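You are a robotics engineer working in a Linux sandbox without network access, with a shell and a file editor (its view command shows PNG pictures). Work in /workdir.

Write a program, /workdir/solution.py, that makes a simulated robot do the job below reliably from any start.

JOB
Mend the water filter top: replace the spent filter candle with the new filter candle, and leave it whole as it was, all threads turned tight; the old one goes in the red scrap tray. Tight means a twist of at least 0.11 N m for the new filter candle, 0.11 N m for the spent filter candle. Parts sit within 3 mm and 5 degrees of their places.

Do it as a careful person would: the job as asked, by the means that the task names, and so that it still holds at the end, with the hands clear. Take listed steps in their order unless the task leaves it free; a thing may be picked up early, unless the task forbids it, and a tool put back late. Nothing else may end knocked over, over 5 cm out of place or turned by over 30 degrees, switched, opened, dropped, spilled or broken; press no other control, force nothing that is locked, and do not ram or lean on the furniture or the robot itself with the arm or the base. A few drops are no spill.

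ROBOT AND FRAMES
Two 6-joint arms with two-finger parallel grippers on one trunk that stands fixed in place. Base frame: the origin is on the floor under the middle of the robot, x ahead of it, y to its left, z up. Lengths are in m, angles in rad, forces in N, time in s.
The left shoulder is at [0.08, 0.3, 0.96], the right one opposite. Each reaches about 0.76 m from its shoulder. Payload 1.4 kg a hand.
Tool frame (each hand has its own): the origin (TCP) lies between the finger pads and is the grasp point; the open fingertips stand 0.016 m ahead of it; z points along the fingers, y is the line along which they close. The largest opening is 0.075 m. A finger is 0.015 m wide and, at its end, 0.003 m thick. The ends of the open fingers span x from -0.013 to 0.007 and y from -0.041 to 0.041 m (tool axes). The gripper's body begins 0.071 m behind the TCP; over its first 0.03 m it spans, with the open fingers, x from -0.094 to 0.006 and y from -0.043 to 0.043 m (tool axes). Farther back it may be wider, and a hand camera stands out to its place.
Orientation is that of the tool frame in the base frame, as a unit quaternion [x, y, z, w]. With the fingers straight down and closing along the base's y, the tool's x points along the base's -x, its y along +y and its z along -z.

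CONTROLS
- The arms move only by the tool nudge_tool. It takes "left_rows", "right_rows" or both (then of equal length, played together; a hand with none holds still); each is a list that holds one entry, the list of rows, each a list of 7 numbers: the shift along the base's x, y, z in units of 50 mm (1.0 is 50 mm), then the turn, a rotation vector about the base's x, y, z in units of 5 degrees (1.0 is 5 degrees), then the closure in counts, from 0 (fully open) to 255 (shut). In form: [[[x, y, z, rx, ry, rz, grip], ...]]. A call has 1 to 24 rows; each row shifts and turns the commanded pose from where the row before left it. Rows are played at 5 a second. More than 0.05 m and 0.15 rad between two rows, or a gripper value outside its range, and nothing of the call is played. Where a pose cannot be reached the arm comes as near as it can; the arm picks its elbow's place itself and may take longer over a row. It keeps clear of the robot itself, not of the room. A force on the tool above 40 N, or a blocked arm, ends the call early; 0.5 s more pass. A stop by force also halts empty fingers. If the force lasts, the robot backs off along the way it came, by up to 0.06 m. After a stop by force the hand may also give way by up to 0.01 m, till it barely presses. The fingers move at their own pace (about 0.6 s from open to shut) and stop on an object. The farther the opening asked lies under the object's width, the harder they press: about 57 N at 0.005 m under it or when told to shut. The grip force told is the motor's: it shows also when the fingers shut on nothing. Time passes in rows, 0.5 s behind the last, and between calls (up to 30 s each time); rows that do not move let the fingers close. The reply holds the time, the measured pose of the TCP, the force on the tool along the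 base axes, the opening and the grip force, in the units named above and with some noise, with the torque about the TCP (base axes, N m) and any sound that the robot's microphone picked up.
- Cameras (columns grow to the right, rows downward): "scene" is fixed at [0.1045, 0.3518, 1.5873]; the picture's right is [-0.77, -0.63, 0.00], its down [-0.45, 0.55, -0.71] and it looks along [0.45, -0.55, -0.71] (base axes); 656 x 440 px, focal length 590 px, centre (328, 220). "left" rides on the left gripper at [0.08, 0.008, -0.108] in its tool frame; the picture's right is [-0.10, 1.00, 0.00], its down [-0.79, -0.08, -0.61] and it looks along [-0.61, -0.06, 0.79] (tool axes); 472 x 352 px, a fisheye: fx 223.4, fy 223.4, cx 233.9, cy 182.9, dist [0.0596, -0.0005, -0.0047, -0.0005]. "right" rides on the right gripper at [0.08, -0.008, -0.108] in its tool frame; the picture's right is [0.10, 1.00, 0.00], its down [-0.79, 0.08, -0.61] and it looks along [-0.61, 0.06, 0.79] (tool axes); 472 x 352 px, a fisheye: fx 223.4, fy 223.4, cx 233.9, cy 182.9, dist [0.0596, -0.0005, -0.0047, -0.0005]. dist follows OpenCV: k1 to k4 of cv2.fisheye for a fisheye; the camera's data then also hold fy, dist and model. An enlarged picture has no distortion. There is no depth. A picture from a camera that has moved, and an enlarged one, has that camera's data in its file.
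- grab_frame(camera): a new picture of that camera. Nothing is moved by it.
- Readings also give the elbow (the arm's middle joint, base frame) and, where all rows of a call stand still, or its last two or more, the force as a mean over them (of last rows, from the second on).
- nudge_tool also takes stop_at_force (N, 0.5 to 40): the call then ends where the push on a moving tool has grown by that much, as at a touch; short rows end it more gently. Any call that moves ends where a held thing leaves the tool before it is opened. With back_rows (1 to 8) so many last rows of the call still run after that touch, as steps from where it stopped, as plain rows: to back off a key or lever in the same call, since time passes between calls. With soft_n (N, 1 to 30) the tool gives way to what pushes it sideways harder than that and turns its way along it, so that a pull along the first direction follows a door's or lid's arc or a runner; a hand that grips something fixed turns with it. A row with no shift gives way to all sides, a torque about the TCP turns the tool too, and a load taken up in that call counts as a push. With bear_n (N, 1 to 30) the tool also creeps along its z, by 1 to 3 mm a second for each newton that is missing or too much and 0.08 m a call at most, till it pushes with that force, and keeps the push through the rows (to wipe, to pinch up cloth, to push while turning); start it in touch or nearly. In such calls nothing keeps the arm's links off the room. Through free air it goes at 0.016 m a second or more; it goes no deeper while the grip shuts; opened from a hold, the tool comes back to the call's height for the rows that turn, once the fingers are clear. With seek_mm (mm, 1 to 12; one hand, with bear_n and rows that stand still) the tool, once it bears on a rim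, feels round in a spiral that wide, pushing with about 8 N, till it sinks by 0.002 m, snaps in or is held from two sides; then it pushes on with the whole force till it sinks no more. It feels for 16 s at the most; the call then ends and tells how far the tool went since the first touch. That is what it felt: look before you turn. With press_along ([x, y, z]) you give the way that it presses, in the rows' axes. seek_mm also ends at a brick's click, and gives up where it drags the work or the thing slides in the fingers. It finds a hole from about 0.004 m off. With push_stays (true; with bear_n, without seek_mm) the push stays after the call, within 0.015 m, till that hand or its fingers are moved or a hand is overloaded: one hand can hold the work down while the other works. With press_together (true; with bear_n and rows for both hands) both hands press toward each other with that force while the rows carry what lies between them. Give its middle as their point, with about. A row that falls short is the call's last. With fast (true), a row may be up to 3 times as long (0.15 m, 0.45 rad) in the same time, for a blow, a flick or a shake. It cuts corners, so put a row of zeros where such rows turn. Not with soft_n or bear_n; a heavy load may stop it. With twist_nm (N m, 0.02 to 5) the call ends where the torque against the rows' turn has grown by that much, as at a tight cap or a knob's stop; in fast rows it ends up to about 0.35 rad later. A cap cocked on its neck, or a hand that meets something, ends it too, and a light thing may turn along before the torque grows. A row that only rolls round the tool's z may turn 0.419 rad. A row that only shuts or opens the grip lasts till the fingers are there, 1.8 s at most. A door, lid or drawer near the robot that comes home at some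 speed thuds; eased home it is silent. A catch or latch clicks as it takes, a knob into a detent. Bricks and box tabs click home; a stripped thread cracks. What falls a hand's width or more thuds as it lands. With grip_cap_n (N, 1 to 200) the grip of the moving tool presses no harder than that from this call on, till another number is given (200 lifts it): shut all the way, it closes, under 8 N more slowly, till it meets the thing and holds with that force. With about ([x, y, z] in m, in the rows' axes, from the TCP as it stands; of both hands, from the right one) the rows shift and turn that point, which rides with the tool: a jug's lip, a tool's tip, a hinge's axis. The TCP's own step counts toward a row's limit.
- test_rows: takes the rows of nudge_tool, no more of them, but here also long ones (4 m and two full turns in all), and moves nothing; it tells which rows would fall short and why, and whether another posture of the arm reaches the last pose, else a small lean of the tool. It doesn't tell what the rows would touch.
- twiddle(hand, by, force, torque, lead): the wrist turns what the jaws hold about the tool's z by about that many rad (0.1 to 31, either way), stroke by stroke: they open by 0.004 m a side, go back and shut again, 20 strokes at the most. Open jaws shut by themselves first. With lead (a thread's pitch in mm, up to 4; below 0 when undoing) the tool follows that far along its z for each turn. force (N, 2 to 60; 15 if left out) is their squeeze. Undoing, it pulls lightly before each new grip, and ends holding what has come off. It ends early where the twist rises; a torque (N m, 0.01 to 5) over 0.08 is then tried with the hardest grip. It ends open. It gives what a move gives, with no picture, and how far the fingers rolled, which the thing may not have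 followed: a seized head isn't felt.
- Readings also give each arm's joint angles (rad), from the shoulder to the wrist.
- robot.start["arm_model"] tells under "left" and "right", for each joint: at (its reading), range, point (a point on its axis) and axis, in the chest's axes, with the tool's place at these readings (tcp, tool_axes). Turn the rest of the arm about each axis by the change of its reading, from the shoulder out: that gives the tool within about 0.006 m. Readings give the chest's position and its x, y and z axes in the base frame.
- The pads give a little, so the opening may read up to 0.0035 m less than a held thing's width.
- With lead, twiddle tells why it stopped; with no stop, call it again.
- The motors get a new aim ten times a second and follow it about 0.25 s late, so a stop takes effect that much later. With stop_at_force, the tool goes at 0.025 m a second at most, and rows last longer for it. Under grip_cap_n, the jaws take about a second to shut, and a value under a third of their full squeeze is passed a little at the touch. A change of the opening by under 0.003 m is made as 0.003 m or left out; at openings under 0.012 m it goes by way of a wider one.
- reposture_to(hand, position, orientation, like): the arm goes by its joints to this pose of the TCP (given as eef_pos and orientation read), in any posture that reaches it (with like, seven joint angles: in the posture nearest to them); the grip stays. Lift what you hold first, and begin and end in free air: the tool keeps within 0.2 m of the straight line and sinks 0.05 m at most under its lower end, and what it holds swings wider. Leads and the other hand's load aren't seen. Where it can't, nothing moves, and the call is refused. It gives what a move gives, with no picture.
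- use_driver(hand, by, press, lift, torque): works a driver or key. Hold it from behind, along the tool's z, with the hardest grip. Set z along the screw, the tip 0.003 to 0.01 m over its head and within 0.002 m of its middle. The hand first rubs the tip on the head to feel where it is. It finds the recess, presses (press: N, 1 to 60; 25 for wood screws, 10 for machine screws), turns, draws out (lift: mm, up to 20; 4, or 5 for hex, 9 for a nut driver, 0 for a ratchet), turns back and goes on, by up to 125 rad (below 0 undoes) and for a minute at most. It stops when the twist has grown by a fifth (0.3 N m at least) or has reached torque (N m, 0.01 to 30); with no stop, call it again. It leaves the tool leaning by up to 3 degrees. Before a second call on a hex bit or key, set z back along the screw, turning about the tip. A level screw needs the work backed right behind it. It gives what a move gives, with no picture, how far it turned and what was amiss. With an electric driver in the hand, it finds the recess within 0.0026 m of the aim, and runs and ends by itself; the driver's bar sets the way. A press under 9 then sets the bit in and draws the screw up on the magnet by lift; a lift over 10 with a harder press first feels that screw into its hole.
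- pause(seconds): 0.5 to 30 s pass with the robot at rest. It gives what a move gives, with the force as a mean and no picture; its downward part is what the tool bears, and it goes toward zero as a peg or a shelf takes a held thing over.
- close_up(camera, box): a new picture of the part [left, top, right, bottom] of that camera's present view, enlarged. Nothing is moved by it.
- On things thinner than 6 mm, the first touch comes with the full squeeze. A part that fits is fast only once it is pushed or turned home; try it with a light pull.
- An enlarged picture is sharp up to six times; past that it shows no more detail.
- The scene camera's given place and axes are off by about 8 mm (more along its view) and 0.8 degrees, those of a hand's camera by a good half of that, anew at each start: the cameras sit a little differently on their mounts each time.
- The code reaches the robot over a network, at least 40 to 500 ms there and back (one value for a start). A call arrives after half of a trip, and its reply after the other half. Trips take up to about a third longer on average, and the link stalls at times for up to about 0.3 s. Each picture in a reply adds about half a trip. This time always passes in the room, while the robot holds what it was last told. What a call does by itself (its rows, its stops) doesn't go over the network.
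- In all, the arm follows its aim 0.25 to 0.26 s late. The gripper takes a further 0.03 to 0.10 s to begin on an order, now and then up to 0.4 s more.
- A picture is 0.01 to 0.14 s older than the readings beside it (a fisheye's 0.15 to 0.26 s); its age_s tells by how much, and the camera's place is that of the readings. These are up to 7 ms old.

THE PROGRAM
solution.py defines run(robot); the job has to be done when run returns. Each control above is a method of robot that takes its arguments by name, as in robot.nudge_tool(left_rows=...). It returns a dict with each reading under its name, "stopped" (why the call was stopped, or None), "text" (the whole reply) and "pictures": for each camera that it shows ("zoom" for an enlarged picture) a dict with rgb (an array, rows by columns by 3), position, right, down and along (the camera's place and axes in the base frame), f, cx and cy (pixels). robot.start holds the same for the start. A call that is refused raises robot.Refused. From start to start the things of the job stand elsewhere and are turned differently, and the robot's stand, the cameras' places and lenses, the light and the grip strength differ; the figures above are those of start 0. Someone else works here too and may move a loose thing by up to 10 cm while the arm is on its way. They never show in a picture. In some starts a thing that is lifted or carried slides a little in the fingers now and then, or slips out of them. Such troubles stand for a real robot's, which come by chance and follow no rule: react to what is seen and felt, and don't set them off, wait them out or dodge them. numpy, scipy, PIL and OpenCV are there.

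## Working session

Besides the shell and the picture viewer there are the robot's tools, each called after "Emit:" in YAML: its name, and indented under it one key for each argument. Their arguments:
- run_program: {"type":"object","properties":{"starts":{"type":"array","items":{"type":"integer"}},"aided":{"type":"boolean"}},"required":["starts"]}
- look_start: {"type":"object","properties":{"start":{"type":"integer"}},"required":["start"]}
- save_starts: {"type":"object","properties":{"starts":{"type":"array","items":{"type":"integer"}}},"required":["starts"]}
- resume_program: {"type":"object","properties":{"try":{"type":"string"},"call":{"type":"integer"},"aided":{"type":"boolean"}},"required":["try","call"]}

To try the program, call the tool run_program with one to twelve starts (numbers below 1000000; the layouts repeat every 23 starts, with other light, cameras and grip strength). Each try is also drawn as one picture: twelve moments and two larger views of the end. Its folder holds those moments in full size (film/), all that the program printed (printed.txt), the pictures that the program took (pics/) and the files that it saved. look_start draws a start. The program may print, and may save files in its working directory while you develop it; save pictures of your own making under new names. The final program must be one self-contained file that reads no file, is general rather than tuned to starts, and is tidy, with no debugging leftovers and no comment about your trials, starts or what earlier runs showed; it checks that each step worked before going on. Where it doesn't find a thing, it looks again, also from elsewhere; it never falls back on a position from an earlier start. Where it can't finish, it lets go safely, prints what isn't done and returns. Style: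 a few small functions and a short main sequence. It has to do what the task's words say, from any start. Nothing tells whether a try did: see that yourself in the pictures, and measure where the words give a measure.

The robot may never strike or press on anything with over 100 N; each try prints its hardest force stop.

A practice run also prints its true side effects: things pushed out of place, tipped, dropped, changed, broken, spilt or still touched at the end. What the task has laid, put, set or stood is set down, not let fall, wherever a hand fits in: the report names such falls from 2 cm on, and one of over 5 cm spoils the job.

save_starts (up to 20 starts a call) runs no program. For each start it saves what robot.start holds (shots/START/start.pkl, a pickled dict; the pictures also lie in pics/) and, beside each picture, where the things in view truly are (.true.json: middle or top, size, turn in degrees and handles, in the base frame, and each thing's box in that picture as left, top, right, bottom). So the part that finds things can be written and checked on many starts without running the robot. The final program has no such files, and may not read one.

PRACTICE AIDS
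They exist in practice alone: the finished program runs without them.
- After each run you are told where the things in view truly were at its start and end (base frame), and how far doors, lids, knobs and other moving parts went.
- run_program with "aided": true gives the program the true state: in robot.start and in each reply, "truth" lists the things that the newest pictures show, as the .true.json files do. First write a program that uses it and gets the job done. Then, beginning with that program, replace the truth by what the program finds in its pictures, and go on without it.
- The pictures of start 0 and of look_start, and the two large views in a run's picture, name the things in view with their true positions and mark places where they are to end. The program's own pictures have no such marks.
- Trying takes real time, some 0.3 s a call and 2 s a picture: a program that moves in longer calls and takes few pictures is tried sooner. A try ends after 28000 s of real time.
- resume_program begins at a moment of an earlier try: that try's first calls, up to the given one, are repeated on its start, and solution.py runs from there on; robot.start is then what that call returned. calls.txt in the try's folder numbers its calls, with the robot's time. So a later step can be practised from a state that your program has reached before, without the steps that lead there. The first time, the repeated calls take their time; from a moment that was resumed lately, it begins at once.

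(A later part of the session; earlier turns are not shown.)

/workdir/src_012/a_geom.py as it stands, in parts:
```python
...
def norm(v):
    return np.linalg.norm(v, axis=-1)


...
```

```bash
cd /workdir; cat src/e_job.py
```

```text
# ---------------------------------------------------------------- handling

ASIDE = np.array([(0, 0, 0), (2, 0, 0), (-2, 0, 0), (0, 2, 0), (0, -2, 0)]) / 1000  # where a part that stands high is tried


def upright(arm, point, turn=0.0):
    """The pose of a standing part that faces away from the arm's shoulder."""
    return pose(point, (arm.heading(point) + turn) * UP)


def lying(point, heading):
    """The pose of a candle on its side over a point, with its dome toward the heading."""
    return pose(point + 0.027 * UP, heading * UP) @ pose(turn=(0, 94.5 * DEG, 0)) @ pose(-0.0345 * UP)


def seat_of(arm, part, chamber):
    return upright(arm, chamber[:3, 3] + part.seat * UP)


def clear_height(arm):
    """The tool's height at which the hand and its load pass over the chamber."""
    return max(0.14, arm.load.seat + 0.04) + arm.load.grip[2, 3] if arm.load else SAFE


def travel(arm, goal, **options):
    """Go up, across and down."""
    ends = arm.placed(arm.target), goal
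    level = clear_height(arm) if norm(step(*ends)[:2]) > 0.08 else max(T[2, 3] for T in ends)
    arm.move(*[raised(T, level - T[2, 3]) for T in ends if T[2, 3] < level - 0.01], goal, **options)


def opening_for(part):
    return max(part.width + 0.013, 0.05)


def close_on(arm, part, at, grip):
    """Grip a part; the fingers bring it into the plane between them."""
    arm.move(at @ grip, pace=0.5, within=0.0015)
    arm.jaws(0)
    if abs(arm.gap() - part.width) > 0.003:
        raise Trouble(f"the fingers missed the {part.name}")
    arm.load, arm.hold = part, stepped(grip, step(grip, inv(at) @ arm.where()) * [1, 0, 1, 0, 1, 0])


def pick(arm, part, at, grip, away=0.04 * UP):
    """Stop short of a part, look where it is, and grip it."""
    arm.jaws(opening_for(part))
    for _ in range(3):
        travel(arm, stepped(at @ grip, away), within=0.003)
        before, (at, share) = at, refine(arm.look(), part, at)
        if share < 0.8 * part.least:
            raise Trouble(f"the {part.name} is not where it was")
        if norm(step(before, at)[:3]) < 0.008:
            break
    close_on(arm, part, at, grip)
    return at


def take(arm, part, places):
    """Find a standing part and grip it, unless it is in the hand."""
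    if not arm.load:
        places[part] = find(arm, part, [upright(arm, places[part][:3, 3])])
        places[part] = pick(arm, part, upright(arm, places[part][:3, 3]), part.grip)


def check_hold(arm):
    """Measure how the part sits in the fingers; returns the rest of the picture."""
    part, view = arm.load, arm.look()
    if abs(arm.gap() - part.width) > 0.004:
        raise Trouble(f"the {part.name} has left the fingers")
    swing = 0.7 if part in (SPENT, FRESH) else 3  # a candle's outline hardly shows its lean
    at, share = refine(view, part, arm.where() @ inv(arm.hold), (3, 1, 4, 0.7, swing, 0.1))
    if share > 0.7 * part.least:
        arm.hold = inv(at) @ arm.where()
    return hide_load(view, arm)


def hover(arm, goal, height):
    travel(arm, raised(goal, height) @ arm.hold, within=0.003)
    return check_hold(arm)


def lower(arm, goal, within=0.005):
    """Lower the held part till it rests, and stop pressing; tells whether it went all the way."""
    tool = goal @ arm.hold
    arm.move(raised(tool, arm.load.entry), pace=0.5, within=within)
    arm.push(raised(tool, -0.002), pace=0.25, press=2)
    arm.relax()
    return arm.where()[2, 3] < tool[2, 3] + 0.006


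def let_go(arm, away=0.045 * UP):
    opening = opening_for(arm.load) if arm.load else min(arm.gap() + 0.013, OPEN)
    here, arm.load = arm.where(), None
    arm.jaws(opening)
    arm.move(stepped(here, away), pace=0.6)


def set_down(arm, goal, places):
    """Set the held part down, let go and see that it stays."""
    part = arm.load
    lower(arm, goal)
    places[part] = arm.where() @ inv(arm.hold)
    let_go(arm)
    places[part], share = refine(arm.look(), part, places[part], (5, 5, 4, 3, 3, 0.1))
    if share < 0.8 * part.least:
        raise Trouble(f"the {part.name} has not stayed where it was put")


def free_spot(arm, part, places, wish):
    """The level spot nearest to the wish that has room round it and is easy to reach."""
    spots = square(50, 0.01) + [0, round(wish[1], 2), 0]
    beside = abs(spots[:, 1]) > BOARD.size[1] / 2 + part.radius + 0.005
    spots[beside, 2] = -BOARD.size[2]
    free = (beside | (abs(spots[:, 1]) < BOARD.size[1] / 2 - 0.025)) & (abs(spots[:, 0] + 0.025) < 0.12)
    free &= norm(spots[:, :2] - arm.shoulder()) > 0.27
    for thing, at in places.items():
        if thing is not part:
            free &= norm(spots[:, :2] - at[:2, 3]) > thing.radius + part.radius + 0.015
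    for spot in sorted(spots[free], key=lambda spot: norm(spot - wish)):
        if arm.room(upright(arm, spot) @ part.grip) > 0.2:
            return spot
    raise Trouble(f"there is no room for the {part.name}")


def set_aside(arm, places):
    """Stand the held part beside the chamber."""
    goal = upright(arm, free_spot(arm, arm.load, places, places[CHAMBER][:3, 3] + PARKING[arm.load]))
    hover(arm, goal, arm.load.entry + 0.008)
    set_down(arm, goal, places)


# ---------------------------------------------------------------- turning the candle

STROKES = 6  # half turns that the thread takes
TIGHT = 0.15  # N m, with a margin over what is asked


def headings(start, end):
    return np.linspace(start, end, int(abs(end - start) / 8) + 2)[1:] * DEG


def twist(arm, axis, start, end, press):
    """Turn the held candle, pressing down so that the chamber stays; returns the torque that bends the wrist."""
    arm.push(*[upright(arm, axis, turn) @ arm.hold for turn in headings(start, end)], press=press)
    return abs(arm.target - arm.joints())[5] * STIFFNESS[5]


def regrip(arm, chamber, start, end):
    """Open, swing back round the standing candle and grip it again; returns the foot of its axis."""
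    part = arm.load
    arm.relax()
    chamber[:2, 3] = (arm.where() @ inv(arm.hold))[:2, 3]
    axis, arm.load = chamber[:3, 3] + (part.seat + 0.003) * UP, None
    arm.jaws(opening_for(part))
    arm.move(*[upright(arm, axis, turn) @ part.grip for turn in headings(start, end)])
    close_on(arm, part, upright(arm, axis, end * DEG), part.grip)
    return axis


def comes_off(arm):
    """A light pull tells whether the thread holds the candle."""
    arm.relax()
    here = arm.where()
    arm.push(raised(here, 0.012), pace=0.4)
    return arm.where()[2, 3] > here[2, 3] + 0.005


def start_thread(arm, places):
    """Set the stub into the hole and give a quarter turn, till a pull shows that the thread has taken."""
    for aside in ASIDE:
        axis = line_up(arm, places)[:3, 3] + aside + 0.006 * UP
        if lower(arm, upright(arm, axis), within=0.001):
            twist(arm, axis, 0, -90, press=5)
            if not comes_off(arm):
                return
    raise Trouble("the thread of the new candle does not take")


def tighten(arm, places):
    """Screw the candle down, the last of it in small steps, till the torque has grown and stays so."""
    torques = []
    for stroke in range(1, 2 * STROKES):
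        axis = regrip(arm, places[CHAMBER], -90, 90)
        size = 180 if stroke < STROKES else 6
        for end in range(90 - size, -91, -size):
            torques.append(twist(arm, axis, end + size, end, press=5))
            tight = min(np.median(torques), 0.08) + TIGHT
            if torques[-1] > tight and twist(arm, axis, end, end - 3, press=10) > tight:
                arm.relax()
                return let_go(arm, 0.03 * UP)
    raise Trouble("the new candle does not get tight")


# ---------------------------------------------------------------- the steps

PARKING = {LID: (-0.14, -0.34, 0), DISH: (-0.11, -0.15, 0), CAGE: (-0.14, 0, 0)}  # wished for, from the chamber
SIDE_GRIPS = [grip_at(36, lean) for lean in (115, 107)]
END_FOR_END = pose(0.072 * UP, (np.pi, 0, 0))
MEETING = pose((0.42, 0, 0.93), (40 * DEG, 0, 0)) @ pose(turn=-75 * DEG * UP)  # the candle's pose, base frame


def calibrate(arm):
    """Learn the camera's place on the hand, the joints' offsets and the board's place."""
    side = 1 if arm.side == "left" else -1
    calibrate_mount(arm, arm.look(hide=False))
    find_board(arm, arm.look())
    seen = 0
    for x, y, turn in (-0.12, 0.15, 0), (-0.06, 0.33, 60), (-0.06, 0.33, -60):
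        arm.move(viewpoint(arm, np.array([x, y * side, 0]), turn * side * DEG) @ pose(-0.04 * UP))
        seen += calibrate_joints(arm, arm.look())
    if seen < 2:
        raise Trouble("the work board is not to be made out")


def survey(arm, places):
    """Find the tray, and the filter top by its lid."""
    places[TRAY] = find(arm, TRAY, [pose((0, 0.05, 0), turn * UP) for turn in np.arange(0, 180, 12) * DEG])
    places[LID] = find(arm, LID, [pose((0, -BOARD.size[1] / 4, LID.seat))])
    places[CHAMBER] = pose(places[LID][:3, 3] - LID.seat * UP)


def follow_chamber(arm, places, top=CHAMBER):
    """Look again where the chamber stands, by the thing that is uppermost in it."""
    shift = step(places[top], find(arm, top, [places[top]]))[:3] * [1, 1, 0]
    for thing in {top, CHAMBER}:
        places[thing] = stepped(places[thing], shift)


def lift_out(arm, places, part):
    """Lift a part off its seat and stand it beside the chamber."""
    places.setdefault(part, seat_of(arm, part, places[CHAMBER]))
    take(arm, part, places)
    if places[part][2, 3] > part.seat - 0.005:
        places[CHAMBER] = pose(places[part][:3, 3] - part.seat * UP)
    set_aside(arm, places)


def unscrew(arm, places):
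    places.setdefault(SPENT, seat_of(arm, SPENT, places[CHAMBER]))
    take(arm, SPENT, places)
    axis, start, press = (arm.where() @ inv(arm.hold))[:3, 3], 0, 12
    for stroke in range(2 * STROKES):
        press = 12 if twist(arm, axis, start, 90, press) > TIGHT else 2
        if stroke >= STROKES - 1 and comes_off(arm):
            arm.move(raised(arm.where(), 0.015), upright(arm, axis + 0.03 * UP) @ arm.hold)
            return
        axis, start = regrip(arm, places[CHAMBER], 90, -90), -90
    raise Trouble("the spent candle does not come off")


def scrap(arm, places):
    """Stand the spent candle in the tray, tipped onto its stub and the edge of its foot."""
    take(arm, SPENT, places)
    places[TRAY] = find(arm, TRAY, [places[TRAY]])
    goal = upright(arm, places[TRAY][:3, 3] * [1, 1, 0]) @ pose((0.013, 0, 0.0065), (0, -22 * DEG, 0))
    if refine(hover(arm, goal, 0.035), TRAY, places[TRAY])[1] < 0.7 * TRAY.least:
        raise Trouble("the scrap tray is not where it was")
    set_down(arm, goal, places)


def best_grip(arm, at, flip=np.eye(4)):
    """The side grip on a lying candle that leaves the joints most room: that room, the candle's pose, the grip."""
    options = [(at @ pose(turn=spin * DEG * UP), flip @ grip, abs(spin)) for spin in (0, 15, -15) for grip in SIDE_GRIPS]
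    return max(((min(arm.room(at @ grip, raised(at @ grip, 0.045)), 0.3) - spin / 200, at, grip) for at, grip, spin in options),
               key=lambda option: option[0])


def fetch(arm, places):
    """Pick up the new candle with the camera at its stub's end; turn it round first where that is out of reach."""
    for _ in range(3):
        point = apply(places[FRESH], 0.0345 * UP) * [1, 1, 0] if FRESH in places else np.array([0, 0.28, 0])
        places[FRESH] = find(arm, FRESH, [lying(point, turn) for turn in np.arange(0, 360, 20) * DEG])
        room, at, grip = best_grip(arm, places[FRESH])
        if room > 0.05:
            pick(arm, FRESH, at, grip, 0.05 * UP)
            arm.move(raised(arm.where(), 0.06), pace=0.6)
            return
        pick(arm, FRESH, *best_grip(arm, places[FRESH], END_FOR_END)[1:], 0.05 * UP)
        spot = free_spot(arm, FRESH, places, np.array([-0.01, 0.3, 0]))
        goals = [lying(spot, arm.heading(spot) + turn * DEG) for turn in (80, -80, 95, -95)]
        goal = max(goals, key=lambda goal: min(arm.room(goal @ arm.hold), best_grip(arm, goal)[0]))
        arm.move(raised(arm.where(), 0.05), pace=0.6)
        arm.move(*arm.swing(raised(goal, 0.05) @ arm.hold))
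        set_down(arm, goal, places)
    raise Trouble("the new candle lies out of reach")


def hand_over(taker, places, giver):
    """The right hand takes the new candle by its dome, with its fingers across those of the left."""
    if not giver.load:
        fetch(giver, places)
    giver.move(*giver.swing(pose(giver.errors[6:]) @ MEETING @ giver.hold), within=0.004)
    check_hold(giver)
    at = giver.where() @ inv(giver.hold) @ pose(turn=90 * DEG * UP)
    taker.move(*taker.swing(stepped(at @ FRESH.grip, 0.08 * at[:3, 2])))
    pick(taker, FRESH, at, FRESH.grip, 0.035 * at[:3, 2])
    let_go(giver, -0.07 * giver.where()[:3, 2])
    giver.move(*giver.swing(viewpoint(giver, np.array([-0.1, 0.35, 0]))))
    taker.move(*taker.swing(viewpoint(taker, places[CHAMBER][:3, 3] + CHAMBER.height * UP)))


def line_up(arm, places):
    """Bring a candle or the cage down into the chamber, looking at both on the way; returns its seat."""
    for height in 0.09, arm.load.entry:
        view = hover(arm, seat_of(arm, arm.load, places[CHAMBER]), height)
        at, share = refine(view, CHAMBER, places[CHAMBER], (4, 4, 3, 0.7, 0.7, 0.1))
        if share > 0.8 * CHAMBER.least:
            places[CHAMBER][:2, 3] = at[:2, 3]
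        elif height > 0.05:
            raise Trouble("the chamber is not where it was")
    return seat_of(arm, arm.load, places[CHAMBER])


def screw_in(arm, places, other):
    if not arm.load:
        hand_over(arm, places, other)
    follow_chamber(arm, places)
    start_thread(arm, places)
    tighten(arm, places)
    del places[FRESH]


def refit(arm, places, part):
    """Put a part back on its seat, and shift it till it sits in the middle."""
    top, leeway = DISH if part is LID else CHAMBER, 0.004 if part is CAGE else 0.0018
    if arm.load:
        set_aside(arm, places)
    follow_chamber(arm, places, top)
    seat = seat_of(arm, part, places[CHAMBER])
    take(arm, part, places)
    if part is CAGE:
        goal = line_up(arm, places)
    elif norm(step(places[top], find(arm, top, [places[top]]))[:2]) < 0.012:
        goal = seat
        hover(arm, goal, part.entry + 0.015)
    else:
        raise Trouble("the chamber is not where it was")
    for _ in range(5):
        if not any(lower(arm, stepped(goal, aside), within=0.001) for aside in ASIDE):
            raise Trouble(f"the {part.name} does not go down")
        let_go(arm)
        places[part] = seat
        places[part] = find(arm, part, [seat])
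        miss = step(places[part], seat)
        if norm(miss[:2]) < leeway and abs(miss[2]) < 0.006 and norm(miss[3:5]) < 4 * DEG:
            return
        at = pick(arm, part, upright(arm, places[part][:3, 3]), part.grip)
        goal = upright(arm, np.r_[at[:2, 3] + miss[:2], seat[2, 3]])
    raise Trouble(f"the {part.name} does not sit right")


def back_off(arm):
    if arm.load and abs(arm.gap() - arm.load.width) < 0.004:
        arm.move(raised(arm.where(), 0.03), pace=0.5)
    else:
        arm.load = None
        let_go(arm)


def attempt(task, arm, *arguments):
    for tries_left in 2, 1, 0:
        try:
            return task(arm, *arguments)
        except Trouble as trouble:
            print(f"{task.__name__}: {trouble}")
            if not tries_left:
                raise
            for hand in [arm] + [a for a in arguments if isinstance(a, Arm)]:
                back_off(hand)


def run(robot):
    readings, places = dict(robot.start), {}
    left, right = Arm(robot, "left", readings), Arm(robot, "right", readings)
    try:
        attempt(calibrate, right)
        attempt(survey, right, places)
        for part in LID, DISH, CAGE:
            attempt(lift_out, right, places, part)
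        attempt(unscrew, right, places)
        attempt(scrap, right, places)
        travel(right, viewpoint(right, places[CHAMBER][:3, 3]))
        left.errors[6:], left.doubt[6:, 6:] = right.errors[6:], np.eye(3) * 0.02 ** 2
        attempt(calibrate, left)
        attempt(screw_in, right, places, left)
        for part in CAGE, DISH, LID:
            attempt(refit, right, places, part)
    except (Trouble, robot.Refused) as trouble:
        print("Not done:", trouble)
```

```bash
cd /workdir; sed -n '/^def trimmed/,$p' solution.py | head -90; diff <(cat src/a_geom.py src/b_arm.py) <(head -242 solution.py) | head -40; tail -70 solution.py
```

```text
        for before, aim in zip([self.command] + aims, aims):
            way = step(before, aim)
            rows.append([*map(float, way / np.repeat([0.05, 5 * DEG], 3)), self.grip])
        return rows

    def call(self, control, **arguments):
        reply = getattr(self.robot, control)(**arguments)
        self.readings.update(reply)
        return reply

    def play(self, aims, **options):
        for first in range(0, len(aims), 24):
            batch = aims[first:first + 24]
            reply = self.call("nudge_tool", **{f"{self.side}_rows": [self.rows(batch)]}, **options)
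            if reply["stopped"] or "out of reach" in reply["text"]:
                self.command, self.target = self.read_pose(), self.joints()
                raise Trouble(reply["stopped"] or "a pose is out of reach")
            self.command = batch[-1]

    def push(self, *goals, pace=1.2, press=0):
        """Go through the goals; the soft joints give way to whatever the hand meets."""
        self.play(self.aims(goals, pace, press))

    def move(self, *goals, pace=1.2, within=1.0):
        """Go through free air, learn what the joints trail by and correct till the readings are that close."""
        for _ in range(5):
            self.push(*goals, pace=pace)
            short = self.target - self.joints()
            self.sag = np.clip(self.sag + 0.6 * short, -3 * DEG, 3 * DEG)
            self.friction = np.clip(self.friction + 0.25 * short * self.way, FRICTION / 2, FRICTION * 2.5)
            goals = goals[-1:]
            if norm(step(self.where(), goals[0]) * [1, 1, 1, 0.1, 0.1, 0.1]) < within:
                break

    def relax(self):
        """Stop pressing on anything: aim at where the joints are."""
        self.target, self.way = self.joints(), np.zeros(6)
        self.push(self.placed(self.target))

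    def jaws(self, opening):
        self.grip = float(np.clip(255 * (1 - opening / OPEN), 0, 255))
        self.play([self.command], grip_cap_n=30)

    def look(self, hide=True):
        self.call("pause", seconds=0.5)  # a picture is older than the readings beside it
        picture = self.robot.grab_frame(camera=self.side)["pictures"][self.side]
        view = View(picture, self.where() @ self.mount)
        return hide_hand(view, self) if hide else view


import pickle
def run(robot):
    rd=dict(robot.start); a=Arm(robot,'right',rd); out=[]; rng=np.random.default_rng(1)
    def trimmed(goal):
        q=a.joints(); w=np.repeat([1,.05],3); J=w[:,None]*a.chain(q)[1]; J[:,2]=0
        return a.placed(q+np.linalg.lstsq(J,w*step(a.where(),goal),rcond=None)[0])
    for trial in range(30):
        S=trial%3
        if S==0: p=np.array([rng.uniform(-.08,.05),rng.uniform(-.4,-.2),.19]); lean=rng.uniform(20,30)
        goal=pointing(p,a.heading(p),lean*DEG)
        a.move(stepped(goal,[-.02,.03*rng.choice([-1,1]),.05])); a.move(raised(goal,.03)); errs=[]; g=goal
        for k in range(4):
            if S==2 and k: a.way[2]=0
            a.push(g,pace=.5); short=a.target-a.joints()
            a.sag=np.clip(a.sag+(.6,.6,.4)[S]*short,-3*DEG,3*DEG); a.friction=np.clip(a.friction+(.25,.25,.2)[S]*short*a.way,FRICTION/2,FRICTION*2.5)
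            errs.append(step(a.where(),goal))
            if S: g=trimmed(goal)
        a.jaws(.05 if trial%2 else .06); errs.append(step(a.where(),goal))
        out.append((S,np.array(errs),a.sag.copy(),a.friction.copy()))
    pickle.dump(out,open('exp.pkl','wb'))
```

```bash
cd /workdir; cat > tmp/e14.py <<'E'
import pickle,numpy as np
np.set_printoptions(precision=2,suppress=True,linewidth=160)
R={0:[],1:[],2:[]}
for s in (0,3,7,8):
    d=pickle.load(open(f'runs/014_start{s}/exp.pkl','rb'))
    for S,errs,sag,fr in d:
        R[S].append(errs)
for S in R:
    e=np.array(R[S]); print('S',S,len(e))
    for k in range(5):
        xy=np.linalg.norm(e[:,k,:2],axis=1)*1e3; z=abs(e[:,k,2])*1e3; r=np.degrees(np.linalg.norm(e[:,k,3:],axis=1))
        print(k,'xy med %.2f p90 %.2f max %.2f'%(np.median(xy),np.percentile(xy,90),xy.max()),'| z med %.2f p90 %.2f max %.2f'%(np.median(z),np.percentile(z,90),z.max()),'| rot med %.2f p90 %.2f max %.2f'%(np.median(r),np.percentile(r,90),r.max()))
E
python3 tmp/e14.py; cat dev/rec2.py; cat dev/d.sh
```

```text
S 0 40
0 xy med 1.23 p90 2.56 max 4.36 | z med 1.15 p90 2.68 max 5.50 | rot med 0.42 p90 0.70 max 0.95
1 xy med 1.00 p90 2.13 max 3.36 | z med 1.20 p90 2.82 max 6.30 | rot med 0.29 p90 0.59 max 0.74
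2 xy med 1.15 p90 2.33 max 3.95 | z med 0.85 p90 2.82 max 4.10 | rot med 0.31 p90 0.57 max 0.69
3 xy med 1.08 p90 2.29 max 2.54 | z med 1.00 p90 2.33 max 3.60 | rot med 0.31 p90 0.49 max 0.65
4 xy med 1.19 p90 2.37 max 3.55 | z med 1.15 p90 2.80 max 4.10 | rot med 0.38 p90 0.65 max 1.02
S 1 40
0 xy med 0.97 p90 2.64 max 4.22 | z med 0.95 p90 3.41 max 4.70 | rot med 0.40 p90 0.75 max 1.02
1 xy med 1.22 p90 2.86 max 3.64 | z med 1.65 p90 3.73 max 4.60 | rot med 0.46 p90 0.99 max 1.33
2 xy med 0.88 p90 1.39 max 1.94 | z med 1.20 p90 2.29 max 5.00 | rot med 0.35 p90 0.66 max 0.89
3 xy med 0.96 p90 2.09 max 2.64 | z med 0.85 p90 2.21 max 3.80 | rot med 0.31 p90 0.76 max 0.97
4 xy med 1.08 p90 2.30 max 3.26 | z med 0.75 p90 2.01 max 3.90 | rot med 0.38 p90 0.81 max 1.11
S 2 40
0 xy med 1.08 p90 2.11 max 3.48 | z med 0.60 p90 3.42 max 4.10 | rot med 0.29 p90 0.60 max 0.81
1 xy med 1.00 p90 1.98 max 3.10 | z med 1.00 p90 1.80 max 2.70 | rot med 0.34 p90 0.87 max 1.46
2 xy med 0.80 p90 1.88 max 4.02 | z med 0.60 p90 1.50 max 3.40 | rot med 0.44 p90 0.80 max 1.18
3 xy med 0.97 p90 1.76 max 2.65 | z med 0.70 p90 1.73 max 2.50 | rot med 0.45 p90 0.76 max 1.04
4 xy med 1.27 p90 2.54 max 3.76 | z med 0.80 p90 2.31 max 2.90 | rot med 0.45 p90 0.96 max 1.33


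# ---- development recorder
import pickle as _pk, time as _tm, sys as _sys, traceback as _tb
np.set_printoptions(precision=1, suppress=True, linewidth=220)
_NAMES={'lid':'chamber lid','strainer dish':'strainer dish','candle cage':'candle cage','spent candle':'spent filter candle','new candle':'new filter candle','chamber':'filter chamber','scrap tray':'scrap tray'}
class Rec:
    def __init__(s, robot):
        s._r=robot; s.start=robot.start; s.Refused=robot.Refused; s.log=[('start',{},robot.start,0)]; s.truth={}; s.t0=_tm.time(); s._note(robot.start); s.views=[]; s.fits=[]; s.out=open('dev.txt','w'); s.rd=dict(robot.start); s.snaps=[]
    def _note(s,rep):
        for t in rep.get('truth') or []: s.truth[t['name']]=t
    def __getattr__(s,name):
        def call(**kw):
            rep=getattr(s._r,name)(**kw); s._note(rep); s.rd.update(rep); s.log.append((name,kw,rep,_tm.time()-s.t0))
            snd=[l for l in rep.get('text','').split('\n') if 'sound' in l or 'heard' in l or 'microphone' in l]
            if rep.get('stopped') or snd: s.say('!!',rep.get('stopped'),snd)
            return rep
        return call
    def say(s,*a):
        st=[f.name for f in _tb.extract_stack()[:-1] if f.name in _TASKS]
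        print(len(s.log)-1,'%.0f'%s.rd['time_s'],'.'.join(st),*a,file=s.out,flush=True)
    def true(s,thing):
        t=s.truth.get(_NAMES.get(thing.name)); b=s.truth.get('filter work board')
        if not t or not b or 'centre' not in t: return ''
        return 'T%s y%d t%d'%((np.array(t['centre'])-b['centre']+[0,0,.001])*1000,t['yaw'],t['tilt'])
_TASKS=[k for k,v in list(globals().items()) if callable(v) and getattr(v,'__module__','')==__name__ and k not in('attempt','run','search','refine','fit','Rec')]
_run=run
def run(robot):
    rec=Rec(robot); G=globals(); state={'depth':0}
    def wrap(name,after,owner=None):
        old=getattr(owner,name) if owner else G[name]
        def new(*a,**k):
            state['depth']+=name=='search'
            try: r=old(*a,**k)
            finally: state['depth']-=name=='search'
            after(r,*a,**k); return r
        new.__name__=name
        setattr(owner,name,new) if owner else G.__setitem__(name,new)
    def looked(v,arm,**k):
        v.index=len(rec.log)-1; rec.views.append((v.index,'.'.join(f.name for f in _tb.extract_stack() if f.name in _TASKS),arm.side,v.camera,arm.mount,arm.gap()))
    def fitted(r,view,thing,guess,*a,**k):
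        if state['depth']: return
        T,s=r; rec.fits.append((view.index,thing.name,T,s,guess if isinstance(guess,np.ndarray) else guess[0],np.packbits(view.usable),dict(rec.truth.get(_NAMES.get(thing.name)) or {})))
        c=apply(T,thing.height/2*UP)*1000; z=T[:3,2]
        rec.say('SEE',thing.name[:7],'%.2f'%s,c,'tilt',z[:2]/DEG if z[2]>.9 else 'az%.0f el%.0f'%(np.arctan2(z[1],z[0])/DEG,np.arcsin(z[2])/DEG),rec.true(thing),rec.true(CHAMBER) if thing not in(CHAMBER,TRAY) and abs(c[1]+200)<60 else '')
    def st(a): return 'at',a.where()[:3,3]*1000,'miss',step(a.where(),a.placed(a.target))[:3]*1000,'e',(a.target-a.joints())/DEG,'F',a.read('contact_force'),'Tz',a.read('torque')[2],'g%.1f'%(a.gap()*1000)
    wrap('look',looked,Arm); wrap('refine',fitted); wrap('search',fitted)
    def pushed(r,a,*g,**k):
        if _sys._getframe(2).f_code.co_name not in('move','relax'): rec.say('PUSH',k.get('press',''),*st(a))
    wrap('push',pushed,Arm)
    def moved(r,a,*g,**k):
        m=step(a.where(),g[-1])
        if norm(m[:3])>max(min(k.get('within',1),.012),.002) or norm(m[3:])>3*DEG: rec.say('MOVE short',m[:3]*1000,m[3:]/DEG,'room %.2f'%a.room(g[-1]),*st(a))
    wrap('move',moved,Arm)
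    wrap('close_on',lambda r,a,p,at,g: rec.say('GRIP',*st(a),'off',step(g,a.hold)[:3]*1000))
    wrap('calibrate_joints',lambda r,a,v: rec.say(a.side,r,a.errors[:6]/DEG,a.errors[6:]*1000))
    wrap('calibrate_mount',lambda r,a,v: rec.say(a.side,r,a.mount[:3,3]*1000))
    wrap('relax',lambda r,a: rec.say('RELAX',a.where()[:3,3]*1000,rec.true(a.load) if a.load else ''),Arm)
    try: _run(rec)
    finally:
        print('calls',len(rec.log),'pictures',len(rec.views),'time',rec.rd['time_s'],'real %.0f'%(_tm.time()-rec.t0))
        _pk.dump(rec.log,open('log.pkl','wb')); _pk.dump({'views':rec.views,'fits':rec.fits},open('extra.pkl','wb'))
# d.sh RUN from to
awk -v a=$2 -v b=$3 '$1>=a && $1<=b' /workdir/runs/$1/dev.txt | sed -E 's/ +/ /g; s/\[ /[/g; s/ \]/]/g; s/\. / /g; s/\.\]/]/g; s/-0 /0 /g' | cut -c1-${4:-230}
```

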